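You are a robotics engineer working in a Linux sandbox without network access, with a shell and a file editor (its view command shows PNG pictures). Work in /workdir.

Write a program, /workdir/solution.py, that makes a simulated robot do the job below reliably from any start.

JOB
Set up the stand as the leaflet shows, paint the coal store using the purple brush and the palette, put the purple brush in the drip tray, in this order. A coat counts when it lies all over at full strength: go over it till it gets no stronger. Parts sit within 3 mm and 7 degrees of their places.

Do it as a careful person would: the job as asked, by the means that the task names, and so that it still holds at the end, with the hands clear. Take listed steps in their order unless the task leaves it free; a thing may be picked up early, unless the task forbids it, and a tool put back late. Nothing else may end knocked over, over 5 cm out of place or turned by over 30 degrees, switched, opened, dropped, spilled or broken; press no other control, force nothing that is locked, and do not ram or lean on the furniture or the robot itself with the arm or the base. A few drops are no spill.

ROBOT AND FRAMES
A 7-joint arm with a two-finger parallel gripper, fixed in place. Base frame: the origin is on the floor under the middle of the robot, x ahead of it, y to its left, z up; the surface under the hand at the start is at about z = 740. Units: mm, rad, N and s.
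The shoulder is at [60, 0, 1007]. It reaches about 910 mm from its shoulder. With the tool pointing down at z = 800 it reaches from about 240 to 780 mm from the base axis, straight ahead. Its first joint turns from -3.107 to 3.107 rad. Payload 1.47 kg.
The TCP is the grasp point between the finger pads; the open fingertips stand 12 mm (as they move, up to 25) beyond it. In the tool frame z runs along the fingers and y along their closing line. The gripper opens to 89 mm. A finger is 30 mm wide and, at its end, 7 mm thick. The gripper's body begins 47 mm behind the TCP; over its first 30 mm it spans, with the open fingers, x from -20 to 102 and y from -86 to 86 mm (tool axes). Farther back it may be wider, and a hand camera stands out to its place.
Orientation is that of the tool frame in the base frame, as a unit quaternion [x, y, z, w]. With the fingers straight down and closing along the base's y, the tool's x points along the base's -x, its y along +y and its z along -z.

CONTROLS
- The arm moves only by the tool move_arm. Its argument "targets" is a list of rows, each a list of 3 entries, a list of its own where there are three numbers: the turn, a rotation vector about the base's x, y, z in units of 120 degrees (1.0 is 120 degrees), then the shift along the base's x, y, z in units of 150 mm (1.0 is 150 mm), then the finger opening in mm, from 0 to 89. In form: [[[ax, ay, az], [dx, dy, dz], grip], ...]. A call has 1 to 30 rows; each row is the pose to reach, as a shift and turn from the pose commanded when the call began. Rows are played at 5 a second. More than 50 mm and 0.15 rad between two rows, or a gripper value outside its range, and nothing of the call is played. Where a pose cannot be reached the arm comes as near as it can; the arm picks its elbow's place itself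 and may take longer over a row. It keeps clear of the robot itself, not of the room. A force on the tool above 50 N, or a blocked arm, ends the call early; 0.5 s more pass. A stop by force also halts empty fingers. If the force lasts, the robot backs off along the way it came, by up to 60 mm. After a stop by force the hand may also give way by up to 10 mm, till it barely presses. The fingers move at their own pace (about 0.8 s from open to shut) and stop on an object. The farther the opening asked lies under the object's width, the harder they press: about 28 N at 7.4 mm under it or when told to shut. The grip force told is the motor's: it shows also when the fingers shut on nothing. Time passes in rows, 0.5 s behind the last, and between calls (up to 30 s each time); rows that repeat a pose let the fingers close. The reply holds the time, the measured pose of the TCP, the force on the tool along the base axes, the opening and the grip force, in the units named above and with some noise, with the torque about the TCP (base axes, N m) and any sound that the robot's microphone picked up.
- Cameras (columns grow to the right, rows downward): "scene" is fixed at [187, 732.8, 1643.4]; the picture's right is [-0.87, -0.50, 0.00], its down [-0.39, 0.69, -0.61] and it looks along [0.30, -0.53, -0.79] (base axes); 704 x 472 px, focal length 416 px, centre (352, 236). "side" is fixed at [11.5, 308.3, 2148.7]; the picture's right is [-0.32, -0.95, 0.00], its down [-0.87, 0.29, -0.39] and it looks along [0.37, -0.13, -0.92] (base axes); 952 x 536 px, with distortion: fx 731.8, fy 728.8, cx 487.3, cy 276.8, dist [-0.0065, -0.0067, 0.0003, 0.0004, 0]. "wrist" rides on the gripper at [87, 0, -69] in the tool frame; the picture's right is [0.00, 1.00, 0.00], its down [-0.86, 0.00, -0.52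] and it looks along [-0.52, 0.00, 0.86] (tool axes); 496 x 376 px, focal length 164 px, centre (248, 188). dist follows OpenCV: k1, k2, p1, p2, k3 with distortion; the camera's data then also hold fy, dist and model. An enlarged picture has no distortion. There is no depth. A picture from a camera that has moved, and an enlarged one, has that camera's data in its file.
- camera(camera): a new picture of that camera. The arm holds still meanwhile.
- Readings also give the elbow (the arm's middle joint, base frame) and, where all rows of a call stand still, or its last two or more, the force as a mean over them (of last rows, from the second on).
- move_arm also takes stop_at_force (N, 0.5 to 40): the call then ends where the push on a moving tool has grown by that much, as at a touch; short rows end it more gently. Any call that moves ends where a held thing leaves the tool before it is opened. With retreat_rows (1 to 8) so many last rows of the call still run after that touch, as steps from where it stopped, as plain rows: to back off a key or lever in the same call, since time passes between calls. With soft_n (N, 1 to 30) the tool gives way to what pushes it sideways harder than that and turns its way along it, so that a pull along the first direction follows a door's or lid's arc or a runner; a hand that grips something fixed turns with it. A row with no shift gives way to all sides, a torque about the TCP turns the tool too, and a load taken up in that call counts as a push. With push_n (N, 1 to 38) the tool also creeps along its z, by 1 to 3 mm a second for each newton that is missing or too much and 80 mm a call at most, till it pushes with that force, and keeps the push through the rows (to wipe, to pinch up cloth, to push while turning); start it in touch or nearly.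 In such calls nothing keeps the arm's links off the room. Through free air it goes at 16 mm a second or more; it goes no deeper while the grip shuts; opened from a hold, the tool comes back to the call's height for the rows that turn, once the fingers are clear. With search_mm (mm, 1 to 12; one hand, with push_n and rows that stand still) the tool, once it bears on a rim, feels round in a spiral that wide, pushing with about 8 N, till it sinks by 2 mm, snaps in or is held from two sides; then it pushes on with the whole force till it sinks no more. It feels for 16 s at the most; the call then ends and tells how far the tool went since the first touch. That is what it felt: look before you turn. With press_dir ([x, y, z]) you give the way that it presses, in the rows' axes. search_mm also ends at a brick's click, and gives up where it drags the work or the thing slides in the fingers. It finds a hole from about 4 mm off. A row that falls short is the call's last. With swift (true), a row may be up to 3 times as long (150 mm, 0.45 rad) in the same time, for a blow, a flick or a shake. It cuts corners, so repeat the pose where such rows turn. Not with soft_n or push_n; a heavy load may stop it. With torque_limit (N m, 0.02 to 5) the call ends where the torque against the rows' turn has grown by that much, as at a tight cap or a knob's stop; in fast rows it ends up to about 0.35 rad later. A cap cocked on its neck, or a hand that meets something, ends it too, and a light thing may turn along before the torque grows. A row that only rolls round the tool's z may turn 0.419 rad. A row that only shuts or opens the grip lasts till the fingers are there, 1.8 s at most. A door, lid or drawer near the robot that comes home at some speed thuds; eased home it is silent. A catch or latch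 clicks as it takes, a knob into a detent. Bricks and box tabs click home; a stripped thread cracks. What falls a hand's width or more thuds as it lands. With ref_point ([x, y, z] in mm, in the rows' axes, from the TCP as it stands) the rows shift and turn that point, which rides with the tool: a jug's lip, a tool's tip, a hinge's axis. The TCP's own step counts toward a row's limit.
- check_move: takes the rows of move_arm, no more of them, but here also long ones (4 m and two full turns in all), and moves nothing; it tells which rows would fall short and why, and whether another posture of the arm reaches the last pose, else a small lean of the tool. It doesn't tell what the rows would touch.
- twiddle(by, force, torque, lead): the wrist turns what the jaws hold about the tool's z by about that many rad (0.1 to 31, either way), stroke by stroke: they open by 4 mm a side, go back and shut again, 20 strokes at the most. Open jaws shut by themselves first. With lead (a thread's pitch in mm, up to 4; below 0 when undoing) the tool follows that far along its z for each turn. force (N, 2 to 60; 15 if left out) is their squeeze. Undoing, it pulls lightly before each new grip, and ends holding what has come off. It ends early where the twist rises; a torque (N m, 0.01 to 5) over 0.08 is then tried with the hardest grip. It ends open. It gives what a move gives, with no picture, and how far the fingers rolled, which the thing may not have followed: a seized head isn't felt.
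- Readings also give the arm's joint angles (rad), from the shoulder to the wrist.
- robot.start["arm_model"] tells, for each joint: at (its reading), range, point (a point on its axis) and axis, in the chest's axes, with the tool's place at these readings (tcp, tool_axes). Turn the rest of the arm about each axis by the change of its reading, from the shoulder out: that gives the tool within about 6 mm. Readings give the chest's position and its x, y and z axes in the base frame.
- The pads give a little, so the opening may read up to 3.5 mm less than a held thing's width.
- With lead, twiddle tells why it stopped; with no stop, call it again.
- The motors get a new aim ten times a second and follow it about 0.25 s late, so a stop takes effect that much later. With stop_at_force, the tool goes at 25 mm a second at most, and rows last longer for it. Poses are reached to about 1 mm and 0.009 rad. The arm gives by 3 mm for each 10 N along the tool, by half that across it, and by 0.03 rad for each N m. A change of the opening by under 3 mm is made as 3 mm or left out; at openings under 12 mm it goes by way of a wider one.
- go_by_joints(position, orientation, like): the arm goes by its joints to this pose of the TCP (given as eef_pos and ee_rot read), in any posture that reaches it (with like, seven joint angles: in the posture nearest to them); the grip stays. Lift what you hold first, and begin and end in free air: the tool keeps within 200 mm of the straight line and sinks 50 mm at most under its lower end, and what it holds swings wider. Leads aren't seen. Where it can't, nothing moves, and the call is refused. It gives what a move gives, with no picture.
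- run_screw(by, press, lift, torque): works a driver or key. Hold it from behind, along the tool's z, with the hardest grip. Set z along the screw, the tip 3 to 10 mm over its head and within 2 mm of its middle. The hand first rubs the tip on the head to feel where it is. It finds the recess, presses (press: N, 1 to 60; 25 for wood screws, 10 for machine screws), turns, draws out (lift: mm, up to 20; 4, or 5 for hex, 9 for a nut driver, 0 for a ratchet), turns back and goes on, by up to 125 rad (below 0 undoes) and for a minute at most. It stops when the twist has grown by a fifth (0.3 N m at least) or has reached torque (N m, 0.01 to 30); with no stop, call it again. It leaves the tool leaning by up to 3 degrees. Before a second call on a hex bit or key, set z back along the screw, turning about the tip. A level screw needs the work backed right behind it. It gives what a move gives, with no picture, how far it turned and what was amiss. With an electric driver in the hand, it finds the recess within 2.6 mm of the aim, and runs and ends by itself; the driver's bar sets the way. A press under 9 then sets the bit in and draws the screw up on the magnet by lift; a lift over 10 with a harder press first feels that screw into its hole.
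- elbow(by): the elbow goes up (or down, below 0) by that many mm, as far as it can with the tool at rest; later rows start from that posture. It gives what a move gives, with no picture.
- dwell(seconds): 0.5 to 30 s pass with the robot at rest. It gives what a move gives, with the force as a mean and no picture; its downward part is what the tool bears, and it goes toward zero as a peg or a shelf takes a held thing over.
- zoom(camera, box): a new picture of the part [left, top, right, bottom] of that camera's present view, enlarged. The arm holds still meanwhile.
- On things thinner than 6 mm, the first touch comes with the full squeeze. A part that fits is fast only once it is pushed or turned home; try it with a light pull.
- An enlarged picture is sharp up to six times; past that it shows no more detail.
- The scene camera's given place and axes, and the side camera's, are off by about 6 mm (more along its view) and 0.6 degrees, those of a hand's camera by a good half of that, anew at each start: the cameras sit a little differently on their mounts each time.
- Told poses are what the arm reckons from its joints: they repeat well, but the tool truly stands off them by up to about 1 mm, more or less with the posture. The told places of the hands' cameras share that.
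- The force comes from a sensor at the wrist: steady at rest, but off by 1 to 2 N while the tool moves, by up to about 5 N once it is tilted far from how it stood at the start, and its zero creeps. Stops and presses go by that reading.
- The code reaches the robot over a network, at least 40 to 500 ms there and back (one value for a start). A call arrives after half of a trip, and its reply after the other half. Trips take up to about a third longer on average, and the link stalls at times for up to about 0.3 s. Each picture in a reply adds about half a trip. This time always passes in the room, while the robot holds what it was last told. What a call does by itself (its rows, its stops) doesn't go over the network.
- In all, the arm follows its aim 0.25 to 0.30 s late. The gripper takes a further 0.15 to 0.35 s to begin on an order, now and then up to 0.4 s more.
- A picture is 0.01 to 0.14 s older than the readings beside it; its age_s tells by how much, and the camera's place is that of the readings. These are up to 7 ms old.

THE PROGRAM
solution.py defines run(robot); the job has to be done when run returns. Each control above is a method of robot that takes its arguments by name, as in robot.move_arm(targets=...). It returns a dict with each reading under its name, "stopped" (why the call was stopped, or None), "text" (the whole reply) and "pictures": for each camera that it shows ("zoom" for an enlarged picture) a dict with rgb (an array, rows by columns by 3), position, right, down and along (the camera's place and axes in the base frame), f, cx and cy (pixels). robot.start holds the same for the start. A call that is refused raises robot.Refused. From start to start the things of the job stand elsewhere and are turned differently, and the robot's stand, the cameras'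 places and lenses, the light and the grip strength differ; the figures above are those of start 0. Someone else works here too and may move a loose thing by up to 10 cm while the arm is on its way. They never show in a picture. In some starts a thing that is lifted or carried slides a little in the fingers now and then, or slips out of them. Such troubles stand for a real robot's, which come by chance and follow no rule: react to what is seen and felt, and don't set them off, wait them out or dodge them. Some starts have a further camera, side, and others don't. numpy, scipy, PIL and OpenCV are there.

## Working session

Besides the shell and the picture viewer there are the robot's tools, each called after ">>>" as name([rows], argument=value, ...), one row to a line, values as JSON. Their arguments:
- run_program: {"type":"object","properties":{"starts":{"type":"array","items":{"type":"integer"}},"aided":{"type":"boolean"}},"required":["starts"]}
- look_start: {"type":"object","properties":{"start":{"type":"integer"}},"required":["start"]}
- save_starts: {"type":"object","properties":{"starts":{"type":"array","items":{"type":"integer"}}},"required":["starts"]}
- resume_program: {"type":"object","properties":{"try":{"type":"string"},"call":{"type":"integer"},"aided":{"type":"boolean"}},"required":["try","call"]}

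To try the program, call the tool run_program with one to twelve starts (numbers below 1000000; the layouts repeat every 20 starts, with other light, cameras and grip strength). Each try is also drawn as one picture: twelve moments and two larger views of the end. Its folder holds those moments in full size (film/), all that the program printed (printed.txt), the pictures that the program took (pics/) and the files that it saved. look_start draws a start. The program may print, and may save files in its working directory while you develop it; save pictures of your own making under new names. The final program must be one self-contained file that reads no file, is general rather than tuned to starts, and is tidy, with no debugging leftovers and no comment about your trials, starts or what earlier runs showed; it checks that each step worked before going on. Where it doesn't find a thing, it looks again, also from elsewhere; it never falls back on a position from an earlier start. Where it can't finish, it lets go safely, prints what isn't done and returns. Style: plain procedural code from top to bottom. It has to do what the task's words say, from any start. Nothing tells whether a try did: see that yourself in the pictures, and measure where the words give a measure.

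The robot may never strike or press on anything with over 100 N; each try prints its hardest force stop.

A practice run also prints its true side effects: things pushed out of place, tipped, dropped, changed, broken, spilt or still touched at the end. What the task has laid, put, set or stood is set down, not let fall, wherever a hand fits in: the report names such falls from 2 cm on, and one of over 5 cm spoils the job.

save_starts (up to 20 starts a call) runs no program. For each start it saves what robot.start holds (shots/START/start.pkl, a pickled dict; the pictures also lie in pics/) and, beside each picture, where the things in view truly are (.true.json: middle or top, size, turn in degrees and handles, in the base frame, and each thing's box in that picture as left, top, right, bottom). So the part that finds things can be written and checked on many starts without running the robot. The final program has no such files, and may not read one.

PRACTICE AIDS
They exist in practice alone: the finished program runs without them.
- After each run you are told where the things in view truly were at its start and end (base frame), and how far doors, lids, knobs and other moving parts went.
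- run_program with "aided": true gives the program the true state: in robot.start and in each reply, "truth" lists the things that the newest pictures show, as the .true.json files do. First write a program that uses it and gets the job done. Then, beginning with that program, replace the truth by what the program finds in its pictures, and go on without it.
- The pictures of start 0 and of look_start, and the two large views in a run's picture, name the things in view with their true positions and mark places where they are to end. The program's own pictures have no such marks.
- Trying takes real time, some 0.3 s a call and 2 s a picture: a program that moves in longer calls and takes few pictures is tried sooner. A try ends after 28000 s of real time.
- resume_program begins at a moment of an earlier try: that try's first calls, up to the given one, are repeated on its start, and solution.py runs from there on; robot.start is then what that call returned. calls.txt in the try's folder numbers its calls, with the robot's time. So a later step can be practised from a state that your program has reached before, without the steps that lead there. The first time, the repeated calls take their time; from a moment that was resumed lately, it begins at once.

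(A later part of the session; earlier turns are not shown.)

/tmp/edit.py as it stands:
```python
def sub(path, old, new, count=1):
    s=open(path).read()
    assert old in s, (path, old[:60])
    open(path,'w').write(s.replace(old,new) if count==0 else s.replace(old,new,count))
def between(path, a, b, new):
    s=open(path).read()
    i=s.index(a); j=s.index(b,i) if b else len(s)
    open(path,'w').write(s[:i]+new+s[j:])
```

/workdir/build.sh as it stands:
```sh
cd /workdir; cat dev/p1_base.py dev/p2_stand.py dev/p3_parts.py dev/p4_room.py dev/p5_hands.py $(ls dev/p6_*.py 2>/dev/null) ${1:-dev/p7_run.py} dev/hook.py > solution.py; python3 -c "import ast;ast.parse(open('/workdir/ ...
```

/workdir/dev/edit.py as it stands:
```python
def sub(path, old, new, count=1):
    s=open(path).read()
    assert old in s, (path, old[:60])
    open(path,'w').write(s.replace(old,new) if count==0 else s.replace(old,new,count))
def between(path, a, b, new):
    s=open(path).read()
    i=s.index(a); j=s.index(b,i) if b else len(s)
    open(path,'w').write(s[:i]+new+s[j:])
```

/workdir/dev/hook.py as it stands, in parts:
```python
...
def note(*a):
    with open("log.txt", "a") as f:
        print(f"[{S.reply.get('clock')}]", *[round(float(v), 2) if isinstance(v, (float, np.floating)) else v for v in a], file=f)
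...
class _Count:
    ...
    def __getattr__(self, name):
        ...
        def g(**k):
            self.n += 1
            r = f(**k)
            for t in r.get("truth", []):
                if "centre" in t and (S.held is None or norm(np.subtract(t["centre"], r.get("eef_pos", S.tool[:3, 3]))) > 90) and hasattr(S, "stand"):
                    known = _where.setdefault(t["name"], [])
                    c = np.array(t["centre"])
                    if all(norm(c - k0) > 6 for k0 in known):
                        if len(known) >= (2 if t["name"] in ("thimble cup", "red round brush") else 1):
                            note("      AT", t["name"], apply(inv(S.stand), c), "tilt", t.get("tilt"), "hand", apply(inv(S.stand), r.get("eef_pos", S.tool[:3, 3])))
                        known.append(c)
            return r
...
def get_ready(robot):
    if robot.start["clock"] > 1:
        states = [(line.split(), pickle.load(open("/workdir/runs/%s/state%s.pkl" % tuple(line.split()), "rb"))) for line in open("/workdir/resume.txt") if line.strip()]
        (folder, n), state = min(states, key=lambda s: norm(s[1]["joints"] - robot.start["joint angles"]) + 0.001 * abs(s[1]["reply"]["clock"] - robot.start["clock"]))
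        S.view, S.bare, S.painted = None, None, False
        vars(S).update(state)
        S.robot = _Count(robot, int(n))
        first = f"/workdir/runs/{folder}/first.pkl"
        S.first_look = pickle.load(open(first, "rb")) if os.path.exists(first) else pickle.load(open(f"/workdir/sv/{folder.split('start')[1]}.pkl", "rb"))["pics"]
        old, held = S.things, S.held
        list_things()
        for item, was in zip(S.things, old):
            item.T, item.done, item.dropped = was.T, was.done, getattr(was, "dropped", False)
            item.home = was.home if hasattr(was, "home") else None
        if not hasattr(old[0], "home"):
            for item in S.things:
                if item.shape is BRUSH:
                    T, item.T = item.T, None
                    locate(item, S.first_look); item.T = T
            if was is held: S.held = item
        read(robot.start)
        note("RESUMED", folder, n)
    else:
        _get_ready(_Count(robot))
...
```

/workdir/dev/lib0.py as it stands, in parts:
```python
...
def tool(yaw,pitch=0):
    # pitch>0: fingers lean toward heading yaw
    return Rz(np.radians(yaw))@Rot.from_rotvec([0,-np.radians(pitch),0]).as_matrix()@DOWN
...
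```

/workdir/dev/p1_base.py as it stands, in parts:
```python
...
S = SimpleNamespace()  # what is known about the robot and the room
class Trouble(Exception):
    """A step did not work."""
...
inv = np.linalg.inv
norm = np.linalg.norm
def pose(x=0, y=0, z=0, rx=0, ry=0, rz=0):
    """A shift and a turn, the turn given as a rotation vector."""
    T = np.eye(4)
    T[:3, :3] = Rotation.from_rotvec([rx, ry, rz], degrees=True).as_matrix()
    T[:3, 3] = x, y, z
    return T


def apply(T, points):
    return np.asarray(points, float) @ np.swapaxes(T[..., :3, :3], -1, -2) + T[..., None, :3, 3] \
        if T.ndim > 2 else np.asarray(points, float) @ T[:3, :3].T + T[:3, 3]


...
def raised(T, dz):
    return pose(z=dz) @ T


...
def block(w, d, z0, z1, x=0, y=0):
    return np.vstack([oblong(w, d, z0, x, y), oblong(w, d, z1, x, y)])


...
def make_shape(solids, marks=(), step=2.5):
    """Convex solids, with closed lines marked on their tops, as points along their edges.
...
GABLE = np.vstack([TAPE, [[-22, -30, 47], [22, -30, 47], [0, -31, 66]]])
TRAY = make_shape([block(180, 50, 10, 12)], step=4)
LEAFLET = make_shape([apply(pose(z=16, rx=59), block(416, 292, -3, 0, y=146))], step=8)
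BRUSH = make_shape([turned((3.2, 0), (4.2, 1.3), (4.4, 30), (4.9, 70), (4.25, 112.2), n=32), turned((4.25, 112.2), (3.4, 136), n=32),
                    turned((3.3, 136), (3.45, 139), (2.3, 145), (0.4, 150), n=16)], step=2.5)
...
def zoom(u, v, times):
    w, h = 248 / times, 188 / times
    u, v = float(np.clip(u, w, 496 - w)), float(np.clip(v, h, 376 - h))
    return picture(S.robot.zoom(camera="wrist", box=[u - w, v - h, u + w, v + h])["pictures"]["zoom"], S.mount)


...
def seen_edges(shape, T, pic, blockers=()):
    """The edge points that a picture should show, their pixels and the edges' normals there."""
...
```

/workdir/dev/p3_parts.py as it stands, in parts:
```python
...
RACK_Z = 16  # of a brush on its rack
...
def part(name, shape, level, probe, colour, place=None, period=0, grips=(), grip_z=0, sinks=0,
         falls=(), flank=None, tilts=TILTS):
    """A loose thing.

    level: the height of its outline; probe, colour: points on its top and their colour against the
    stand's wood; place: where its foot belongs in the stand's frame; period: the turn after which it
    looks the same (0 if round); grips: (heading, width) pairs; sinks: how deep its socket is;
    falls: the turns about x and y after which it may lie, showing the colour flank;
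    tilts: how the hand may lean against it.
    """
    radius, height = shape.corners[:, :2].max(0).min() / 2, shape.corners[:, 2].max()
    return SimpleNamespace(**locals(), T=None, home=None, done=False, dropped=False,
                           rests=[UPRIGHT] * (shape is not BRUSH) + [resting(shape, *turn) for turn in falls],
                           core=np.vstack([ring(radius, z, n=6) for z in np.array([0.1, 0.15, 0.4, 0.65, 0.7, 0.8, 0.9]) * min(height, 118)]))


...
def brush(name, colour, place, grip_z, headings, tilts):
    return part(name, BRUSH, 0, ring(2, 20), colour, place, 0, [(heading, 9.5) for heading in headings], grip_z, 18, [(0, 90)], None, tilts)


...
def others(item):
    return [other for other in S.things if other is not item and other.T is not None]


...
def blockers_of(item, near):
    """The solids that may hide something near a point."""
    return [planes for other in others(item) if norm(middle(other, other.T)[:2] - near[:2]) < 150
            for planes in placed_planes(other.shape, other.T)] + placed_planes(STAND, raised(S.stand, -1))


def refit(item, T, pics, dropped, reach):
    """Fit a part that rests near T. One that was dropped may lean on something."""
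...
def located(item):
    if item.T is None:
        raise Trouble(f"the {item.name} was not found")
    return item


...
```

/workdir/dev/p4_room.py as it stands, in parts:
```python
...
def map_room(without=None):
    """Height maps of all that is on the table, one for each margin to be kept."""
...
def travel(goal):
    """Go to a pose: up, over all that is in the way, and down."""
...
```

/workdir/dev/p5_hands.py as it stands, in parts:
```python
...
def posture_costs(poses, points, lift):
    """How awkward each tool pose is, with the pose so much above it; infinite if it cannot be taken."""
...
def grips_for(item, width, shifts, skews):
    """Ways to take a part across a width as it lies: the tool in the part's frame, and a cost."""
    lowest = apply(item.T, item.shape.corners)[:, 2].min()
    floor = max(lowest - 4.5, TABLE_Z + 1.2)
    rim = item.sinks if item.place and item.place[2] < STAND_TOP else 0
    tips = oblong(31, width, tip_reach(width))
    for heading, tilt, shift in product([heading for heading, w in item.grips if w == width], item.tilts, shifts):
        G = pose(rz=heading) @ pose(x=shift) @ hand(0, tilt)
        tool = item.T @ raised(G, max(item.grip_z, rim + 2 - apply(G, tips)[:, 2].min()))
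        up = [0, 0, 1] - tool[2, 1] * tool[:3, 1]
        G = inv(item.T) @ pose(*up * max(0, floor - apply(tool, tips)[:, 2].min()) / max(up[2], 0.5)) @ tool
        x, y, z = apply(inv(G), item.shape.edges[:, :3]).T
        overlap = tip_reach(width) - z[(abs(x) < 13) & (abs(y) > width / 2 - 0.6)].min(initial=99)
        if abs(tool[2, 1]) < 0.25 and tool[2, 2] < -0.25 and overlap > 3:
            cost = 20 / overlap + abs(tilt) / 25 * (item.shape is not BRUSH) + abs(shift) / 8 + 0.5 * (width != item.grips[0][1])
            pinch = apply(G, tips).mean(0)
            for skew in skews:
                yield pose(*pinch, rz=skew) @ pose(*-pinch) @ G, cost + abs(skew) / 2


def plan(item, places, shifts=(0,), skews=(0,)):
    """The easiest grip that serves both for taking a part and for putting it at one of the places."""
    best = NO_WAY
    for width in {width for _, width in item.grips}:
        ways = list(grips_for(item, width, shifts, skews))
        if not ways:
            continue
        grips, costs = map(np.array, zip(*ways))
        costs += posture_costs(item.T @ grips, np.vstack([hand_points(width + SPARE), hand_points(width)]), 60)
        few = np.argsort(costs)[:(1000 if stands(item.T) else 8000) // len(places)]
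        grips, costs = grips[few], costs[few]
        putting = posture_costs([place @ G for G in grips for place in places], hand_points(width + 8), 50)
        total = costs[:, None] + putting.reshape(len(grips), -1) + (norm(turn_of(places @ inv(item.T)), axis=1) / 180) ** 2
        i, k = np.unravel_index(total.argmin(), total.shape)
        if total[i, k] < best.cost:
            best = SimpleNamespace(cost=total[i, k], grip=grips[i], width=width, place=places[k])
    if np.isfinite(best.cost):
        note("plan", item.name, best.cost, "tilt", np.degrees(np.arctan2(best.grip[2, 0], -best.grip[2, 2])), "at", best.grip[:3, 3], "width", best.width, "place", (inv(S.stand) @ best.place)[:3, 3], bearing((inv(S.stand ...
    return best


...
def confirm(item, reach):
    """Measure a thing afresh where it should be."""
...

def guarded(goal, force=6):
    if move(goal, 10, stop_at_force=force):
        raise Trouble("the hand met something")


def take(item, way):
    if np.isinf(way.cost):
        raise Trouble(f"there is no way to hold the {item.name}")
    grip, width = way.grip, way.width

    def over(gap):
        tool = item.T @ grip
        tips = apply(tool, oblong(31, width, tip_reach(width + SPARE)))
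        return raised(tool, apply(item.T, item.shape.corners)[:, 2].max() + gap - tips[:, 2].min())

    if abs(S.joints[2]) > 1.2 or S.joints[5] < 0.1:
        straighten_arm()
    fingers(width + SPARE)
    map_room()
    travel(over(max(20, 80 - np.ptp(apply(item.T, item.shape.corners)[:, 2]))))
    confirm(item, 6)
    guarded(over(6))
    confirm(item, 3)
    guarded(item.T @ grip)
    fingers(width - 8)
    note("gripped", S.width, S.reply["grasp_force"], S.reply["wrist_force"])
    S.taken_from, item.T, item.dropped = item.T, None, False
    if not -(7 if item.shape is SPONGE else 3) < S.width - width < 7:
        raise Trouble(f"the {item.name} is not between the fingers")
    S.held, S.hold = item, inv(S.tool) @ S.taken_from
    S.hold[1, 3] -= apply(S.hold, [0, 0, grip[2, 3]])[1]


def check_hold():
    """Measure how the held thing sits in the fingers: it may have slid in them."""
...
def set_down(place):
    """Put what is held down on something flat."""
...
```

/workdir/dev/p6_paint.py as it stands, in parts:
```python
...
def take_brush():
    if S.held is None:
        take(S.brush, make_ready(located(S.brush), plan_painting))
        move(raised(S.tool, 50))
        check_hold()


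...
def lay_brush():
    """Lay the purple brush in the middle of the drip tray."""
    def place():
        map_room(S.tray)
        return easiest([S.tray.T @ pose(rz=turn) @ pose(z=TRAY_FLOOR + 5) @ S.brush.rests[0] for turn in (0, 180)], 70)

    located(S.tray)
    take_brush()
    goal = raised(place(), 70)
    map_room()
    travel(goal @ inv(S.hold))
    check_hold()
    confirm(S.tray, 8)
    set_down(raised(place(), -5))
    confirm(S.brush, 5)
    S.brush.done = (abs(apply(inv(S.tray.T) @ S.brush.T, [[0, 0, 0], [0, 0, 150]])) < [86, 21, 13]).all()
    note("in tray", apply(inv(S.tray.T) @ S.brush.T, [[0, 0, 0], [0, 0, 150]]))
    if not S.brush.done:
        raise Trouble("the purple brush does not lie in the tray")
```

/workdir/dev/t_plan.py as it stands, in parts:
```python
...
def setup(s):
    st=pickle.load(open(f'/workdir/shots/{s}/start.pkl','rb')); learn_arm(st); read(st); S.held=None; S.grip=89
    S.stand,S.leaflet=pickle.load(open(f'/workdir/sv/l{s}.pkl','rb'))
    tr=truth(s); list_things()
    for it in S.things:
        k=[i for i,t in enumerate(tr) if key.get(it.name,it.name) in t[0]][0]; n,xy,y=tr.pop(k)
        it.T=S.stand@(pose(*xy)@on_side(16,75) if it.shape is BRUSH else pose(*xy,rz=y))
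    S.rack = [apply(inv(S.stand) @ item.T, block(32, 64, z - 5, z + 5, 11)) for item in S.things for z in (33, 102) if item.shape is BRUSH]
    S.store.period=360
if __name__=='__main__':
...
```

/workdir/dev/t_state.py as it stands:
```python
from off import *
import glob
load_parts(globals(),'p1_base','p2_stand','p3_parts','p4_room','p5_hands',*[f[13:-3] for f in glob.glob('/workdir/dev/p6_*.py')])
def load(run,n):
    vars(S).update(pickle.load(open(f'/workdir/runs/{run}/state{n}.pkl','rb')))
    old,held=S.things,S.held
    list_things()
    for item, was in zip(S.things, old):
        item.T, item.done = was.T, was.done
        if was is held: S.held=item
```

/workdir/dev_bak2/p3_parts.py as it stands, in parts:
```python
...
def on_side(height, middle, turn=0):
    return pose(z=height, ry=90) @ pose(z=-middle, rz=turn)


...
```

View /workdir/tmp_m.png

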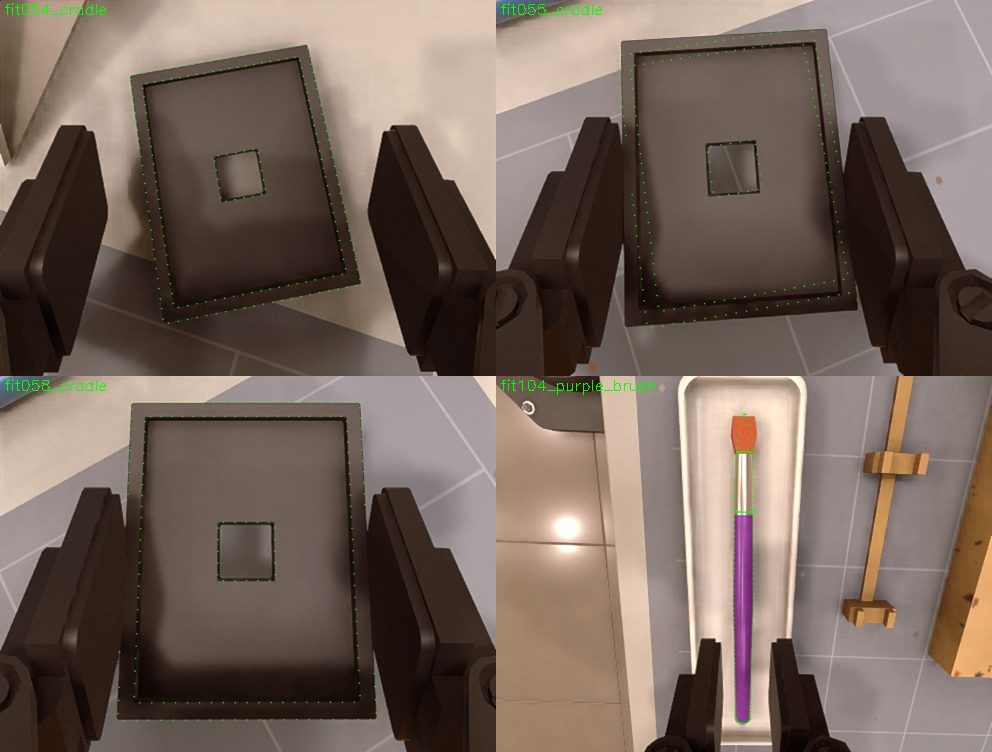

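```bash
cd /workdir/dev; python3 - <<'EOF'
from edit import *
sub('p1_base.py','''TRAY = make_shape([block(180, 50, 10, 12)], step=4)
''','''TRAY = make_shape([block(180, 50, 0, 4), *[block(180, 4, 4, 12, y=y) for y in (-23, 23)], *[block(4, 50, 4, 12, x) for x in (-88, 88)]])
TRAY.edges = make_shape([block(180, 50, 10, 12)], step=4).edges  # only its rim's outside shows clearly
''')
sub('p3_parts.py','done=False, dropped=False,','done=False, dropped=False, doubted=False,')
sub('p5_hands.py','''    """Ways to take a part across a width as it lies: the tool in the part's frame, and a cost."""''',
'''    """Ways to take a part across a width as it lies: the tool in the part's frame as it comes and once the
    fingers have pushed the part square to them, and a cost."""''')
sub('p5_hands.py','''@ pose(*-pinch) @ G, cost + abs(skew) / 2''','''@ pose(*-pinch) @ G, G, cost + abs(skew) / 2''')
sub('p5_hands.py','''        grips, costs = map(np.array, zip(*ways))
''','''        grips, holds, costs = map(np.array, zip(*ways))
''')
sub('p5_hands.py','''        grips, costs = grips[few], costs[few]
        putting = posture_costs([place @ G for G in grips for place in places]''','''        grips, holds, costs = grips[few], holds[few], costs[few]
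        putting = posture_costs([place @ G for G in holds for place in places]''')
sub('p5_hands.py','grip=grips[i], width=width','grip=grips[i], hold=holds[i], width=width')
sub('p5_hands.py','''    S.held, S.hold = item, inv(S.tool) @ S.taken_from
''','''    S.held, S.hold = item, inv(S.tool) @ S.taken_from @ grip @ inv(way.hold)
''')
sub('p5_hands.py','''def guarded(goal, force=6):''','''def check_neighbours(item):
    """See that the other loose things in the hand's view are still where they were."""
    pic = zoom(248, 188, 1)
    for other in others(item):
        distance = norm(other.T[:3, 3] - pic.frame[:3, 3])
        if not other.done and not other.doubted and distance < 350:
            seen = len(seen_edges(other.shape, other.T, pic, blockers_of(other, other.T[:3, 3]))[0])
            if seen > 25:
                share = refit(other, other.T, [pic], other.dropped, 2)[1]
                note("   neighbour", other.name, share, seen, round(distance))
                if share < 0.15:
                    other.T, other.doubted = None, True
                    raise Trouble(f"the {other.name} is not where it was")


def guarded(goal, force=6):''')
sub('p5_hands.py','''    confirm(item, 6)
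    guarded(over(6))''','''    confirm(item, 6)
    check_neighbours(item)
    guarded(over(6))''')
sub('p6_paint.py','''    located(S.tray)
    take_brush()
    goal = raised(place(), 70)
    map_room()
    travel(goal @ inv(S.hold))
    check_hold()
    confirm(S.tray, 8)
    set_down(raised(place(), -5))
    confirm(S.brush, 5)
    S.brush.done = (abs(apply(inv(S.tray.T) @ S.brush.T, [[0, 0, 0], [0, 0, 150]])) < [86, 21, 13]).all()
    note("in tray", apply(inv(S.tray.T) @ S.brush.T, [[0, 0, 0], [0, 0, 150]]))
    if not S.brush.done:
        raise Trouble("the purple brush does not lie in the tray")
''','''    def lies_there():
        return S.brush.T is not None and (abs(apply(inv(S.tray.T) @ S.brush.T, [[0, 0, 0], [0, 0, 150]])) < [86, 21, 13]).all()

    located(S.tray)
    if not lies_there():
        take_brush()
        goal = raised(place(), 70)
        map_room()
        travel(goal @ inv(S.hold))
        check_hold()
        confirm(S.tray, 8)
        set_down(raised(place(), -5))
        confirm(S.brush, 5)
    S.brush.done = lies_there()
    note("in tray", apply(inv(S.tray.T) @ S.brush.T, [[0, 0, 0], [0, 0, 150]]))
    if not S.brush.done:
        raise Trouble("the purple brush does not lie in the tray")
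''')
sub('hook.py','''            item.home = was.home''','''            item.doubted = getattr(was, "doubted", False)
            item.home = was.home''')
sub('hook.py','''                        if len(known) >= (2 if t["name"] in ("thimble cup", "red round brush") else 1):''','''                        if len(known) >= (2 if t["name"] in ("thimble cup", "red round brush") else 1) and (norm(c[:2] - r.get("eef_pos", S.tool[:3, 3])[:2]) > 30 or S.held is None or c[2] < S.tool[2, 3] - 60):''')
EOF
cd ..; sh build.sh; echo "034_start1 542" > resume.txt
```

```text
(no output)
```

>>> run_program(starts=[2,3,4,5,6,7], aided=true)

```text
start 2: the program ran to its end; ended at 2530 s after 1301 calls; force stops 0; side effects: none; picture: runs/035_start2/film.png
truly, at the start (base frame, mm): stubby brown paint pot middle [81.0, 481.0, 775.0], turned 65.0 degrees; stubby red paint pot middle [46.0, 420.0, 775.0], turned -116.0 degrees; stubby cream paint pot middle [207.0, 517.0, 775.0], turned 138.0 degrees; stubby grey paint pot middle [356.0, 568.0, 775.0], turned 35.0 degrees; thimble cup middle [463.0, 82.0, 753.0], turned -43.0 degrees; thimble cup middle [488.0, -12.0, 753.0], turned -146.0 degrees; brush washing beaker middle [159.0, 442.0, 764.0], turned 148.0 degrees; dabbing sponge middle [306.0, 647.0, 755.0], turned 4.0 degrees; wooden painting handle middle [507.0, 162.0, 768.0], turned -33.0 degrees; model cradle middle [630.0, 193.0, 747.0], turned 38.0 degrees; coal store middle [752.0, 287.0, 774.0], turned -127.0 degrees; palette middle [539.0, 93.0, 749.0], turned -63.0 degrees; red round brush middle [219.0, 321.0, 756.0], turned 46.0 degrees; red round brush middle [249.0, 351.0, 756.0], turned 46.0 degrees; purple brush middle [395.0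, 205.0, 756.0], turned 46.0 degrees; drip tray top [340.0, 173.0, 744.0], turned -40.0 degrees
truly, at the end (base frame, mm): stubby brown paint pot middle [380.0, 457.0, 783.0], turned 49.0 degrees; stubby red paint pot middle [422.0, 415.0, 783.0], turned -101.0 degrees; stubby cream paint pot middle [465.0, 372.0, 783.0], turned 169.0 degrees; stubby grey paint pot middle [507.0, 330.0, 783.0], turned 66.0 degrees; thimble cup middle [280.0, 408.0, 767.0], turned -12.0 degrees; thimble cup middle [312.0, 440.0, 767.0], turned -116.0 degrees; brush washing beaker middle [341.0, 380.0, 776.0], turned 118.0 degrees; dabbing sponge middle [348.0, 489.0, 769.0], turned -45.0 degrees; wooden painting handle middle [377.0, 327.0, 773.0], turned -45.0 degrees; model cradle middle [377.0, 327.0, 800.0], turned -45.0 degrees; coal store middle [377.0, 327.0, 837.0], turned -44.0 degrees; palette middle [429.0, 292.0, 765.0], turned -45.0 degrees; red round brush middle [219.0, 321.0, 756.0], turned 46.0 degrees; red round brush middle [249.0, 351.0, 756.0], turned 45.0 degrees; purple brush middle [395.0, 205.0, 756.0], turned 46.0 degrees; drip tray top [340.0, 173.0, 744.0], turned -40.0 degrees
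Stopped, as the red brush does not go into its place. Not done: put the red brush in place, put the red brush in place, paint the gable, lay the purple brush in the tray.

start 3: the program ran to its end; ended at 892 s after 502 calls; force stops 0; side effects: none; picture: runs/035_start3/film.png
truly, at the start (base frame, mm): stubby brown paint pot middle [168.0, 593.0, 775.0], turned -88.0 degrees; stubby red paint pot middle [277.0, 342.0, 775.0], turned 70.0 degrees; stubby cream paint pot middle [233.0, 538.0, 775.0], turned 135.0 degrees; stubby grey paint pot middle [150.0, 490.0, 775.0], turned 137.0 degrees; thimble cup middle [531.0, 148.0, 753.0], turned -62.0 degrees; thimble cup middle [650.0, 326.0, 753.0], turned 27.0 degrees; brush washing beaker middle [334.0, 624.0, 764.0], turned -27.0 degrees; dabbing sponge middle [379.0, 702.0, 755.0], turned 177.0 degrees; wooden painting handle middle [643.0, 171.0, 768.0], turned 139.0 degrees; model cradle middle [586.0, 257.0, 747.0], turned -152.0 degrees; coal store middle [710.0, 247.0, 774.0], turned -25.0 degrees; palette middle [573.0, 100.0, 749.0], turned -69.0 degrees; red round brush middle [290.0, 392.0, 756.0], turned 46.0 degrees; red round brush middle [320.0, 422.0, 756.0], turned 46.0 degrees; purple brush middle [465.0, 276.0, 756.0], turned 46.0 degrees; drip tray top [413.0, 239.0, 744.0], turned -45.0 degrees
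truly, at the end (base frame, mm): stubby brown paint pot middle [451.0, 528.0, 783.0], turned -103.0 degrees; stubby red paint pot middle [493.0, 486.0, 783.0], turned 10.0 degrees; stubby cream paint pot middle [535.0, 443.0, 783.0], turned 164.0 degrees; stubby grey paint pot middle [578.0, 401.0, 783.0], turned 167.0 degrees; thimble cup middle [382.0, 511.0, 767.0], turned -107.0 degrees; thimble cup middle [350.0, 479.0, 767.0], turned 163.0 degrees; brush washing beaker middle [412.0, 451.0, 776.0], turned -27.0 degrees; dabbing sponge middle [420.0, 559.0, 769.0], turned -45.0 degrees; wooden painting handle middle [448.0, 398.0, 773.0], turned -135.0 degrees; model cradle middle [448.0, 398.0, 800.0], turned 135.0 degrees; coal store middle [447.0, 397.0, 837.0], turned -45.0 degrees; palette middle [500.0, 362.0, 765.0], turned -45.0 degrees; red round brush middle [290.0, 392.0, 756.0], turned 46.0 degrees; red round brush middle [320.0, 422.0, 756.0], turned 46.0 degrees; purple brush middle [465.0, 276.0, 756.0], turned 46.0 degrees; drip tray top [413.0, 239.0, 744.0], turned -45.0 degrees
Stopped, as there is no way to hold the red brush. Not done: put the red brush in place, put the red brush in place, paint the gable, lay the purple brush in the tray.

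start 4: the program ran to its end; ended at 1066 s after 502 calls; force stops 0; side effects: none; picture: runs/035_start4/film.png
truly, at the start (base frame, mm): stubby brown paint pot middle [471.0, 637.0, 775.0], turned -86.0 degrees; stubby red paint pot middle [193.0, 477.0, 775.0], turned 67.0 degrees; stubby cream paint pot middle [350.0, 581.0, 775.0], turned -139.0 degrees; stubby grey paint pot middle [223.0, 414.0, 775.0], turned 114.0 degrees; thimble cup middle [574.0, 134.0, 753.0], turned 20.0 degrees; thimble cup middle [559.0, 17.0, 753.0], turned 162.0 degrees; brush washing beaker middle [317.0, 500.0, 764.0], turned -38.0 degrees; dabbing sponge middle [130.0, 511.0, 755.0], turned -46.0 degrees; wooden painting handle middle [742.0, 213.0, 768.0], turned 22.0 degrees; model cradle middle [696.0, 132.0, 747.0], turned 139.0 degrees; coal store middle [650.0, 236.0, 774.0], turned -76.0 degrees; palette middle [621.0, 53.0, 749.0], turned -45.0 degrees; red round brush middle [290.0, 321.0, 756.0], turned 46.0 degrees; red round brush middle [320.0, 351.0, 756.0], turned 46.0 degrees; purple brush middle [465.0, 205.0, 756.0], turned 46.0 degrees; drip tray top [464.0, 119.0, 744.0], turned -52.0 degrees
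truly, at the end (base frame, mm): stubby brown paint pot middle [450.0, 457.0, 783.0], turned -160.0 degrees; stubby red paint pot middle [493.0, 415.0, 783.0], turned 82.0 degrees; stubby cream paint pot middle [535.0, 373.0, 783.0], turned -109.0 degrees; stubby grey paint pot middle [577.0, 330.0, 783.0], turned 144.0 degrees; thimble cup middle [383.0, 440.0, 767.0], turned 49.0 degrees; thimble cup middle [350.0, 408.0, 767.0], turned -167.0 degrees; brush washing beaker middle [413.0, 380.0, 776.0], turned -68.0 degrees; dabbing sponge middle [420.0, 488.0, 769.0], turned -45.0 degrees; wooden painting handle middle [447.0, 328.0, 773.0], turned -47.0 degrees; model cradle middle [448.0, 328.0, 800.0], turned 132.0 degrees; coal store middle [448.0, 328.0, 837.0], turned -48.0 degrees; palette middle [500.0, 292.0, 765.0], turned -45.0 degrees; red round brush middle [576.0, 272.0, 819.0], turned 116.0 degrees; red round brush middle [537.0, 233.0, 819.0], turned 119.0 degrees; purple brush middle [466.0, 118.0, 749.0], turned -144.0 degrees; drip tray top [464.0, 119.0, 744.0], turned -52.0 degrees

start 5: the program ran to its end; ended at 1293 s after 704 calls; force stops 0; side effects: none; picture: runs/035_start5/film.png
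truly, at the start (base frame, mm): stubby brown paint pot middle [359.0, 264.0, 775.0], turned -32.0 degrees; stubby red paint pot middle [605.0, 473.0, 775.0], turned 86.0 degrees; stubby cream paint pot middle [418.0, 550.0, 775.0], turned -34.0 degrees; stubby grey paint pot middle [319.0, 379.0, 775.0], turned -21.0 degrees; thimble cup middle [665.0, 107.0, 753.0], turned -17.0 degrees; thimble cup middle [887.0, 69.0, 753.0], turned 114.0 degrees; brush washing beaker middle [334.0, 473.0, 764.0], turned -27.0 degrees; dabbing sponge middle [401.0, 432.0, 755.0], turned 157.0 degrees; wooden painting handle middle [635.0, 407.0, 768.0], turned 13.0 degrees; model cradle middle [723.0, 168.0, 747.0], turned -121.0 degrees; coal store middle [633.0, -8.0, 774.0], turned -134.0 degrees; palette middle [748.0, 41.0, 749.0], turned -156.0 degrees; red round brush middle [396.0, 286.0, 756.0], turned 46.0 degrees; red round brush middle [426.0, 315.0, 756.0], turned 46.0 degrees; purple brush middle [571.0, 170.0, 756.0], turned 46.0 degrees; drip tray top [542.0, 111.0, 744.0], turned -49.0 degrees
truly, at the end (base frame, mm): stubby brown paint pot middle [556.0, 422.0, 783.0], turned -77.0 degrees; stubby red paint pot middle [599.0, 379.0, 783.0], turned 81.0 degrees; stubby cream paint pot middle [641.0, 337.0, 783.0], turned -4.0 degrees; stubby grey paint pot middle [684.0, 294.0, 783.0], turned -6.0 degrees; thimble cup middle [488.0, 405.0, 767.0], turned -83.0 degrees; thimble cup middle [456.0, 373.0, 767.0], turned 9.0 degrees; brush washing beaker middle [518.0, 344.0, 776.0], turned -61.0 degrees; dabbing sponge middle [525.0, 453.0, 769.0], turned 135.0 degrees; wooden painting handle middle [554.0, 292.0, 773.0], turned -46.0 degrees; model cradle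 middle [554.0, 293.0, 800.0], turned -46.0 degrees; coal store middle [554.0, 293.0, 837.0], turned -46.0 degrees; palette middle [606.0, 257.0, 765.0], turned -45.0 degrees; red round brush middle [643.0, 197.0, 819.0], turned 85.0 degrees; red round brush middle [682.0, 237.0, 819.0], turned 117.0 degrees; purple brush middle [541.0, 110.0, 749.0], turned 40.0 degrees; drip tray top [541.0, 110.0, 744.0], turned -49.0 degrees

start 6: the program ran to its end; ended at 876 s after 489 calls; force stops 0; side effects: none; picture: runs/035_start6/film.png
truly, at the start (base frame, mm): stubby brown paint pot middle [195.0, 406.0, 775.0], turned -95.0 degrees; stubby red paint pot middle [596.0, 333.0, 775.0], turned 61.0 degrees; stubby cream paint pot middle [117.0, 407.0, 775.0], turned -135.0 degrees; stubby grey paint pot middle [451.0, 536.0, 775.0], turned 16.0 degrees; thimble cup middle [280.0, 198.0, 753.0], turned 80.0 degrees; thimble cup middle [606.0, 131.0, 753.0], turned 73.0 degrees; brush washing beaker middle [271.0, 454.0, 764.0], turned 136.0 degrees; dabbing sponge middle [397.0, 504.0, 755.0], turned -171.0 degrees; wooden painting handle middle [520.0, 7.0, 768.0], turned -70.0 degrees; model cradle middle [712.0, 112.0, 747.0], turned 46.0 degrees; coal store middle [675.0, 224.0, 774.0], turned -28.0 degrees; palette middle [584.0, -30.0, 749.0], turned 81.0 degrees; red round brush middle [290.0, 250.0, 756.0], turned 46.0 degrees; red round brush middle [320.0, 280.0, 756.0], turned 46.0 degrees; purple brush middle [465.0, 134.0, 756.0], turned 46.0 degrees; drip tray top [414.0, 102.0, 744.0], turned -45.0 degrees
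truly, at the end (base frame, mm): stubby brown paint pot middle [450.0, 386.0, 783.0], turned -96.0 degrees; stubby red paint pot middle [493.0, 344.0, 783.0], turned 136.0 degrees; stubby cream paint pot middle [535.0, 302.0, 783.0], turned -105.0 degrees; stubby grey paint pot middle [578.0, 259.0, 783.0], turned -45.0 degrees; thimble cup middle [383.0, 370.0, 767.0], turned 65.0 degrees; thimble cup middle [350.0, 337.0, 767.0], turned 132.0 degrees; brush washing beaker middle [413.0, 309.0, 776.0], turned 136.0 degrees; dabbing sponge middle [419.0, 417.0, 769.0], turned 135.0 degrees; wooden painting handle middle [448.0, 256.0, 773.0], turned -45.0 degrees; model cradle middle [448.0, 256.0, 800.0], turned -45.0 degrees; coal store middle [448.0, 256.0, 837.0], turned -45.0 degrees; palette middle [500.0, 221.0, 765.0], turned 135.0 degrees; red round brush middle [291.0, 250.0, 756.0], turned 46.0 degrees; red round brush middle [578.0, 197.0, 819.0], turned 101.0 degrees; purple brush middle [465.0, 134.0, 756.0], turned 46.0 degrees; drip tray top [414.0, 102.0, 744.0], turned -45.0 degrees
Stopped, as there is no way to hold the red brush. Not done: put the red brush in place, put the red brush in place, paint the gable, lay the purple brush in the tray.

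start 7: the program ran to its end; ended at 2498 s after 1297 calls; force stops 0; side effects: none; picture: runs/035_start7/film.png
truly, at the start (base frame, mm): stubby brown paint pot middle [117.0, 367.0, 775.0], turned 33.0 degrees; stubby red paint pot middle [181.0, 390.0, 775.0], turned 132.0 degrees; stubby cream paint pot middle [263.0, 531.0, 775.0], turned 179.0 degrees; stubby grey paint pot middle [320.0, 489.0, 775.0], turned 29.0 degrees; thimble cup middle [532.0, 78.0, 753.0], turned -102.0 degrees; thimble cup middle [487.0, 21.0, 753.0], turned -27.0 degrees; brush washing beaker middle [106.0, 487.0, 764.0], turned 39.0 degrees; dabbing sponge middle [56.0, 454.0, 755.0], turned 172.0 degrees; wooden painting handle middle [552.0, 142.0, 768.0], turned 98.0 degrees; model cradle middle [676.0, 134.0, 747.0], turned 12.0 degrees; coal store middle [740.0, 309.0, 774.0], turned -41.0 degrees; palette middle [622.0, 53.0, 749.0], turned -63.0 degrees; red round brush middle [255.0, 286.0, 756.0], turned 46.0 degrees; red round brush middle [284.0, 315.0, 756.0], turned 46.0 degrees; purple brush middle [430.0, 170.0, 756.0], turned 46.0 degrees; drip tray top [385.0, 112.0, 744.0], turned -47.0 degrees
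truly, at the end (base frame, mm): stubby brown paint pot middle [415.0, 422.0, 783.0], turned 78.0 degrees; stubby red paint pot middle [457.0, 379.0, 783.0], turned 132.0 degrees; stubby cream paint pot middle [500.0, 337.0, 783.0], turned 179.0 degrees; stubby grey paint pot middle [542.0, 295.0, 783.0], turned 29.0 degrees; thimble cup middle [315.0, 373.0, 767.0], turned -87.0 degrees; thimble cup middle [347.0, 405.0, 767.0], turned 2.0 degrees; brush washing beaker middle [376.0, 345.0, 776.0], turned -6.0 degrees; dabbing sponge middle [384.0, 454.0, 769.0], turned 135.0 degrees; wooden painting handle middle [412.0, 292.0, 773.0], turned 135.0 degrees; model cradle middle [413.0, 292.0, 800.0], turned -45.0 degrees; coal store middle [413.0, 292.0, 837.0], turned -45.0 degrees; palette middle [465.0, 257.0, 765.0], turned -45.0 degrees; red round brush middle [256.0, 285.0, 756.0], turned 45.0 degrees; red round brush middle [284.0, 315.0, 756.0], turned 46.0 degrees; purple brush middle [430.0, 170.0, 756.0], turned 46.0 degrees; drip tray top [385.0, 112.0, 744.0], turned -47.0 degrees
Stopped, as the red brush does not go into its place. Not done: put the red brush in place, put the red brush in place, paint the gable, lay the purple brush in the tray.
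```

```bash
cd /workdir; for s in 2 3 6; do echo "== $s"; grep -v -E "candidate|neighbour|fit picture" runs/035_start$s/log.txt | awk '/TRUTH coal store/{f=1} f' | head -36 | cut -c1-190; done
```

```text
== 2
[567.9]       TRUTH coal store [  0.19 -44.16  96.96] yaw 1.03 tilt 0 foot [803.0, 871.0]
[572.1] travel 13 rows, height 182.17 joints [ 0.45 -0.34  0.38  2.71 -0.32  0.61 -1.81] planned [ 0.79 -0.32  0.02  2.7  -0.51  0.65 -1.68]
[572.1] tape? [-1.26  0.13 -2.  ]
[572.1] CHECKPOINT 293 0
[572.1] plan red brush 5.8 tilt 58.0 at [-19.89  -0.    73.94] width 9.5 place [130.   8.   4.] -165.0
[572.1] plan red brush 5.8 tilt 58.0 at [-19.89  -0.    73.94] width 9.5 place [130.   8.   4.] -165.0
[585.4] travel 35 rows, height 165.48 joints [ 0.31 -0.06  0.52  2.49  0.83  0.86  1.01] planned [ 0.84 -0.05 -0.    2.49  0.79  0.84  1.04]
[585.4] confirm red brush 0.82 [-0.39 -0.47 -0.21] [0.05 0.17 0.  ]
[589.9] confirm red brush 0.88 [-0.58  0.31  0.21] [-0.08  0.   -0.  ]
[593.9] gripped 9.6 19.8 [2.0, -0.4, 1.9]
[608.1] travel 47 rows, height 216.0 joints [ 0.33  0.96 -0.2   1.07  0.77  1.96 -2.52] planned [ 0.2   0.94  0.03  1.11  0.63  1.89 -2.45]
[608.1] hold 0.62 [0.54 0.56 0.47 0.61 0.55 0.36 0.42] [ 0.31 -0.21 -0.09] [ 0.05 -0.04  0.07] 9.6
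[608.1] stand here 0.88 [ 0.33 -0.03  0.18]
[611.9]   free [2.2, -0.5, 2.6] None
[614.6]   pressed -0.1 [2.3, -0.6, 2.6] [2.22, -0.54, 2.6] None
[614.6] seating [0. 0. 0.] [-0.23  0.77 20.15] [0.06 0.04 0.41]
[616.6] travel 5 rows, height 128.0 joints [ 0.32  0.95 -0.18  1.1   0.76  1.94 -2.51] planned [ 0.2   0.94  0.03  1.11  0.63  1.89 -2.45]
[616.6] hold 0.58 [0.64 0.58 0.47 0.47 0.47 0.48 0.44] [ 0.07 -0.01 -0.11] [ 0.01 -0.   -0.02] 9.6
[616.6] stand here 0.89 [0.17 0.06 0.2 ]
[620.2]   free [2.1, -0.7, 2.7] None
[623.1]   pressed 0.4 [2.2, -0.6, 2.6] [2.22, -0.66, 2.62] None
[623.1] seating [0. 0. 0.] [ 0.    0.11 20.03] [ 0.15  0.12 -0.04]
[625.1] travel 5 rows, height 127.8 joints [ 0.31  0.95 -0.16  1.1   0.75  1.94 -2.51] planned [ 0.2   0.94  0.03  1.11  0.63  1.88 -2.45]
[625.1] hold 0.62 [0.66 0.55 0.49 0.59 0.51 0.49 0.44] [ 0.16  0.03 -0.18] [ 0.   -0.   -0.06] 9.6
[625.1] stand here 0.89 [ 0.41 -0.15  0.26]
[628.7]   free [2.2, -0.6, 2.5] None
[631.5]   pressed -0.1 [2.2, -0.6, 2.6] [2.19, -0.6, 2.52] None
[631.5] seating [1.6 0.  0. ] [-1.87  0.19 20.3 ] [0.1  0.12 0.  ]
[633.5] travel 5 rows, height 127.9 joints [ 0.3   0.95 -0.14  1.09  0.74  1.94 -2.5 ] planned [ 0.2   0.94  0.03  1.11  0.63  1.88 -2.45]
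[633.5] hold 0.63 [0.72 0.52 0.46 0.44 0.56 0.45 0.44] [ 0.29  0.1  -0.4 ] [-0.02 -0.08 -0.08] 9.6
[633.5] stand here 0.87 [ 0.01 -0.25  0.14]
[637.1]   free [2.3, -0.7, 2.5] None
[639.8]   pressed 0.8 [1.9, -0.7, 2.6] [2.06, -0.75, 2.53] None
[639.8] seating [0.8  1.39 0.  ] [ 0.44 -1.39 19.72] [-0.06 -0.25 -0.07]
[641.9] travel 5 rows, height 126.6 joints [ 0.29  0.95 -0.12  1.08  0.72  1.93 -2.5 ] planned [ 0.2   0.94  0.03  1.11  0.63  1.89 -2.45]
[641.9] hold 0.65 [0.67 0.62 0.55 0.5  0.53 0.51 0.46] [ 0.3   0.09 -0.23] [-0.02  0.08 -0.05] 9.6
== 3
[830.1]       TRUTH coal store [  0.03 -44.69  97.49] yaw 0.08 tilt 0 foot [803.0, 871.0]
[833.3] travel 8 rows, height 167.4 joints [ 0.61 -0.1   0.3   2.37  0.48  0.71  1.88] planned [ 0.92 -0.1  -0.    2.38  0.44  0.69  1.9 ]
[833.3] tape? [-0.89  0.06 -2.22]
[833.3] CHECKPOINT 471 0
[833.3] TROUBLE there is no way to hold the red brush
[845.3] CHECKPOINT 476 1
[845.3] TROUBLE there is no way to hold the red brush
[854.3] CHECKPOINT 481 2
[854.3] TROUBLE there is no way to hold the red brush
[863.3] CHECKPOINT 486 3
[863.3] TROUBLE there is no way to hold the red brush
[871.6] CHECKPOINT 491 4
[871.6] TROUBLE there is no way to hold the red brush
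[880.3] CHECKPOINT 496 5
[880.3] TROUBLE there is no way to hold the red brush
[888.7] CHECKPOINT 501 6
[888.7] TROUBLE there is no way to hold the red brush
[888.7] GAVE UP there is no way to hold the red brush
== 6
[529.1]       TRUTH coal store [  0.36 -44.42  96.63] yaw 0.11 tilt 0 foot [803.0, 871.0]
[532.6] travel 10 rows, height 165.08 joints [ 0.84 -0.5  -0.28  2.72 -0.17  0.9   1.49] planned [ 0.56 -0.48  0.    2.72 -0.    0.89  1.35]
[532.6] tape? [-1.01  0.07 -2.18]
[532.6] CHECKPOINT 290 0
[532.6] plan red brush 5.61 tilt 58.0 at [-19.89  -0.    73.92] width 9.5 place [130.   8.   4.] 135.0
[532.6] plan red brush 5.61 tilt 58.0 at [-19.89  -0.    73.92] width 9.5 place [130.   8.   4.] 135.0
[538.4] travel 6 rows, height 150.0 joints [ 1.07 -0.02 -0.52  2.43  0.67  0.98  0.89] planned [ 0.56 -0.01 -0.    2.43  0.67  0.99  0.88]
[538.4] confirm red brush 0.9 [-0.18 -0.79  0.09] [0.41 0.05 0.  ]
[542.5] confirm red brush 0.84 [-0.06 -0.25 -0.08] [-0.03 -0.03 -0.  ]
[546.5] gripped 9.5 27.6 [-0.7, 1.0, 1.4]
[557.8] travel 39 rows, height 201.2 joints [ 2.   -1.33 -1.76  2.04 -0.42  0.7  -1.33] planned [-0.03  0.45  0.03  1.96  1.17  1.15 -2.33]
[557.8] hold 0.69 [0.69 0.63 0.58 0.66 0.63 0.55 0.45] [ 0.11  0.23 -0.73] [-0.04 -0.07 -0.19] 9.5
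[557.8] stand here 1.0 [ 0.13  0.17 -0.07]
[561.2]   free [-1.0, 1.6, 2.7] None
[563.9]   pressed 1.2 [-1.0, 1.7, 2.6] [-1.09, 1.59, 2.69] None
[566.6]   pressed 0.0 [-1.2, 1.4, 2.7] [-1.06, 1.62, 2.81] None
[566.6] seating [0. 0. 0.] [ 0.52 -0.95 19.3 ] [-0.25 -0.1  -0.17]
[566.6] TROUBLE there is no free way for the hand
[587.0]       AT red round brush [133.2    5.32  78.63] tilt 4 hand [143.12  -4.98  93.83]
[596.4] CHECKPOINT 311 1
[624.5] plan red brush 4.08 tilt -40.0 at [-18.43   0.    73.98] width 9.5 place [130. -48.   4.] -105.0
[624.5] plan red brush 4.08 tilt -40.0 at [-18.43   0.    73.98] width 9.5 place [130. -48.   4.] -105.0
[662.3] travel 19 rows, height 337.3 joints [ 0.42  0.04 -0.06  2.48  0.83  1.23 -2.54] planned [ 0.37  0.04 -0.    2.48  0.84  1.23 -2.54]
[662.3] confirm red brush 0.85 [-0.01 -1.08 -0.01] [ 0.16 -0.07  0.  ]
[666.4] confirm red brush 0.84 [-0.16  0.22 -0.15] [-0.02  0.03  0.  ]
[670.4] gripped 9.5 27.5 [0.6, 3.3, 1.8]
[680.7] travel 35 rows, height 230.3 joints [ 0.28  0.97  0.21  0.9  -0.22  1.99 -0.08] planned [ 0.38  0.96 -0.    0.9  -0.09  1.98 -0.15]
[680.7] hold 0.94 [0.92 0.9  0.73 0.73 0.72 0.64 0.6 ] [ 0.29 -0.2  -0.21] [ 0.06  0.05 -0.16] 9.5
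[680.7] stand here 0.88 [-0.45 -0.45 -0.16]
[683.4] seating [0. 0. 0.] [ 0.21 -0.17 41.12] [-0.12  0.26 -0.11]
[685.5] travel 6 rows, height 135.2 joints [ 0.29  0.98  0.2   0.88 -0.22  2.   -0.09] planned [ 0.38  0.96 -0.    0.9  -0.09  1.98 -0.15]
[685.5] hold 0.96 [0.95 0.95 0.76 0.65 0.66 0.67 0.6 ] [ 0.13 -0.18 -0.07] [ 0.06  0.03 -0.12] 9.5
[685.5] stand here 0.9 [-0.59 -0.58 -0.31]
[688.1] seating [0. 0. 0.] [-0.1  -0.08 41.57] [-0.2  -0.1   0.23]
[690.2] travel 6 rows, height 135.4 joints [ 0.29  0.97  0.2   0.89 -0.22  2.   -0.07] planned [ 0.38  0.96 -0.    0.9  -0.09  1.98 -0.15]
[690.2] hold 0.93 [0.93 0.95 0.66 0.68 0.73 0.64 0.62] [ 0.07 -0.13 -0.03] [ 0.04  0.01 -0.09] 9.5
```

```bash
cd /workdir/dev; cat off.py; python3 - <<'EOF'
from edit import *
sub('t_plan.py',"pose(*xy)@on_side(16,75)","pose(*xy,RACK_Z-4.9,rz=90)@it.rests[0]")
sub('t_plan.py',"""    S.rack = [apply(inv(S.stand) @ item.T, block(32, 64, z - 5, z + 5, 11)) for item in S.things for z in (33, 102) if item.shape is BRUSH]
""","""        if it.shape is BRUSH: it.home=it.T
""")
EOF
cat > t_bp.py <<'EOF'
from t_plan import *
import t_plan
t_plan.note=lambda *a:None
from t_state import load
import t_state
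t_state.load('035_start3',471)
print(inv(S.stand)@S.parts[-1].T if False else '')
EOF
python3 - <<'EOF'
import pickle,numpy as np
np.set_printoptions(precision=2,suppress=True)
d=pickle.load(open('/workdir/runs/035_start3/state471.pkl','rb'))
for it in d['things'][-4:-1]: print(np.linalg.inv(d['stand'])@it.T)
for s in range(20):
    st,l=pickle.load(open(f'/workdir/sv/l{s}.pkl','rb')); print(s, st[:2,3].round(), round(np.degrees(np.arctan2(st[1,0],st[0,0]))), (np.linalg.inv(st)@[60,0,1007,1])[:2].round(), end=' | ')
print(d['limits'])
EOF
```

```text
import pickle,sys,time
sys.path.insert(0,'/workdir'); sys.path.insert(0,'/workdir/dev')
import numpy as np,cv2
from mont import mont
import truthlib
def load_parts(g,*names):
    for n in names: exec(compile(open(f'/workdir/dev/{n}.py').read(),n,'exec'),g)
    g['note']=lambda *a: print(*a)
def save(f,rgb): cv2.imwrite(f,np.ascontiguousarray(rgb[...,::-1]))
def truth(s):
    o,R,a=truthlib.stand(s)
    out=[]
    for t in truthlib.things(s):
        c=t.get('centre',t.get('top'))
        out.append((t['name'],R.T@(np.array(c[:2])-o),(t.get('yaw',0)-a+180)%360-180))
    return out
np.set_printoptions(precision=2,suppress=True,linewidth=200)
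def overlay(g,shape,T,pic,size=110,k=2,col=(0,255,0),crop=True):
    im=cv2.resize(pic.rgb,None,fx=k,fy=k,interpolation=cv2.INTER_CUBIC)[...,::-1].copy()
    pts,uv,n=g['seen_edges'](shape,T,pic)
    for u,v in uv: cv2.circle(im,(int(((u+.5)*k-.5)*16),int(((v+.5)*k-.5)*16)),10,col,-1,cv2.LINE_AA,4)
    if not crop: return im
    c=(uv.mean(0) if len(uv) else np.array([248,188]))*k
    return cv2.getRectSubPix(im,(size*k,size*k),(float(c[0]),float(c[1])))
[[  -0.     -0.01    1.   -181.89]
 [  -0.      1.      0.01 -158.93]
 [  -1.      0.     -0.     16.16]
 [   0.      0.      0.      1.  ]]
[[  -0.08    0.01    1.   -157.91]
 [   0.01    1.     -0.01 -159.46]
 [  -1.      0.     -0.08    7.63]
 [   0.      0.      0.      1.  ]]
[[   0.     -0.      1.     23.85]
 [   0.      1.      0.   -116.24]
 [  -1.      0.      0.     15.88]
 [   0.      0.      0.      1.  ]]
0 [591. 266.] -90 [ 265. -532.] | 1 [549. 217.] -45 [-192. -499.] | 2 [408. 358.] -45 [   7. -499.] | 3 [479. 429.] -45 [   8. -599.] | 4 [478. 358.] -45 [ -43. -549.] | 5 [584. 323.] -45 [-143. -599.] | 6 [479. 288.] -45 [ -92. -500.] | 7 [443. 323.] -45 [ -43. -499.] | 8 [491. 265.] -90 [ 265. -432.] | 9 [492. 265.] -90 [ 265. -431.] | 10 [491. 265.] -90 [ 265. -431.] | 11 [492. 364.] -90 [ 363. -433.] | 12 [492. 264.] -90 [ 264. -432.] | 13 [515. 323.] -45 [ -92. -550.] | 14 [590. 265.] -90 [ 268. -528.] | 15 [619. 359.] -45 [-142. -649.] | 16 [442. 415.] -90 [ 414. -383.] | 17 [492. -34.] -90 [ -35. -432.] | 18 [443. 323.] -45 [ -42. -500.] | 19 [515. 322.] -45 [ -94. -549.] | [[-3.05  3.05]
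 [-2.02  2.06]
 [-3.05  3.05]
 [-0.05  3.16]
 [-3.05  3.05]
 [-1.66  3.11]
 [-3.05  3.05]]
```

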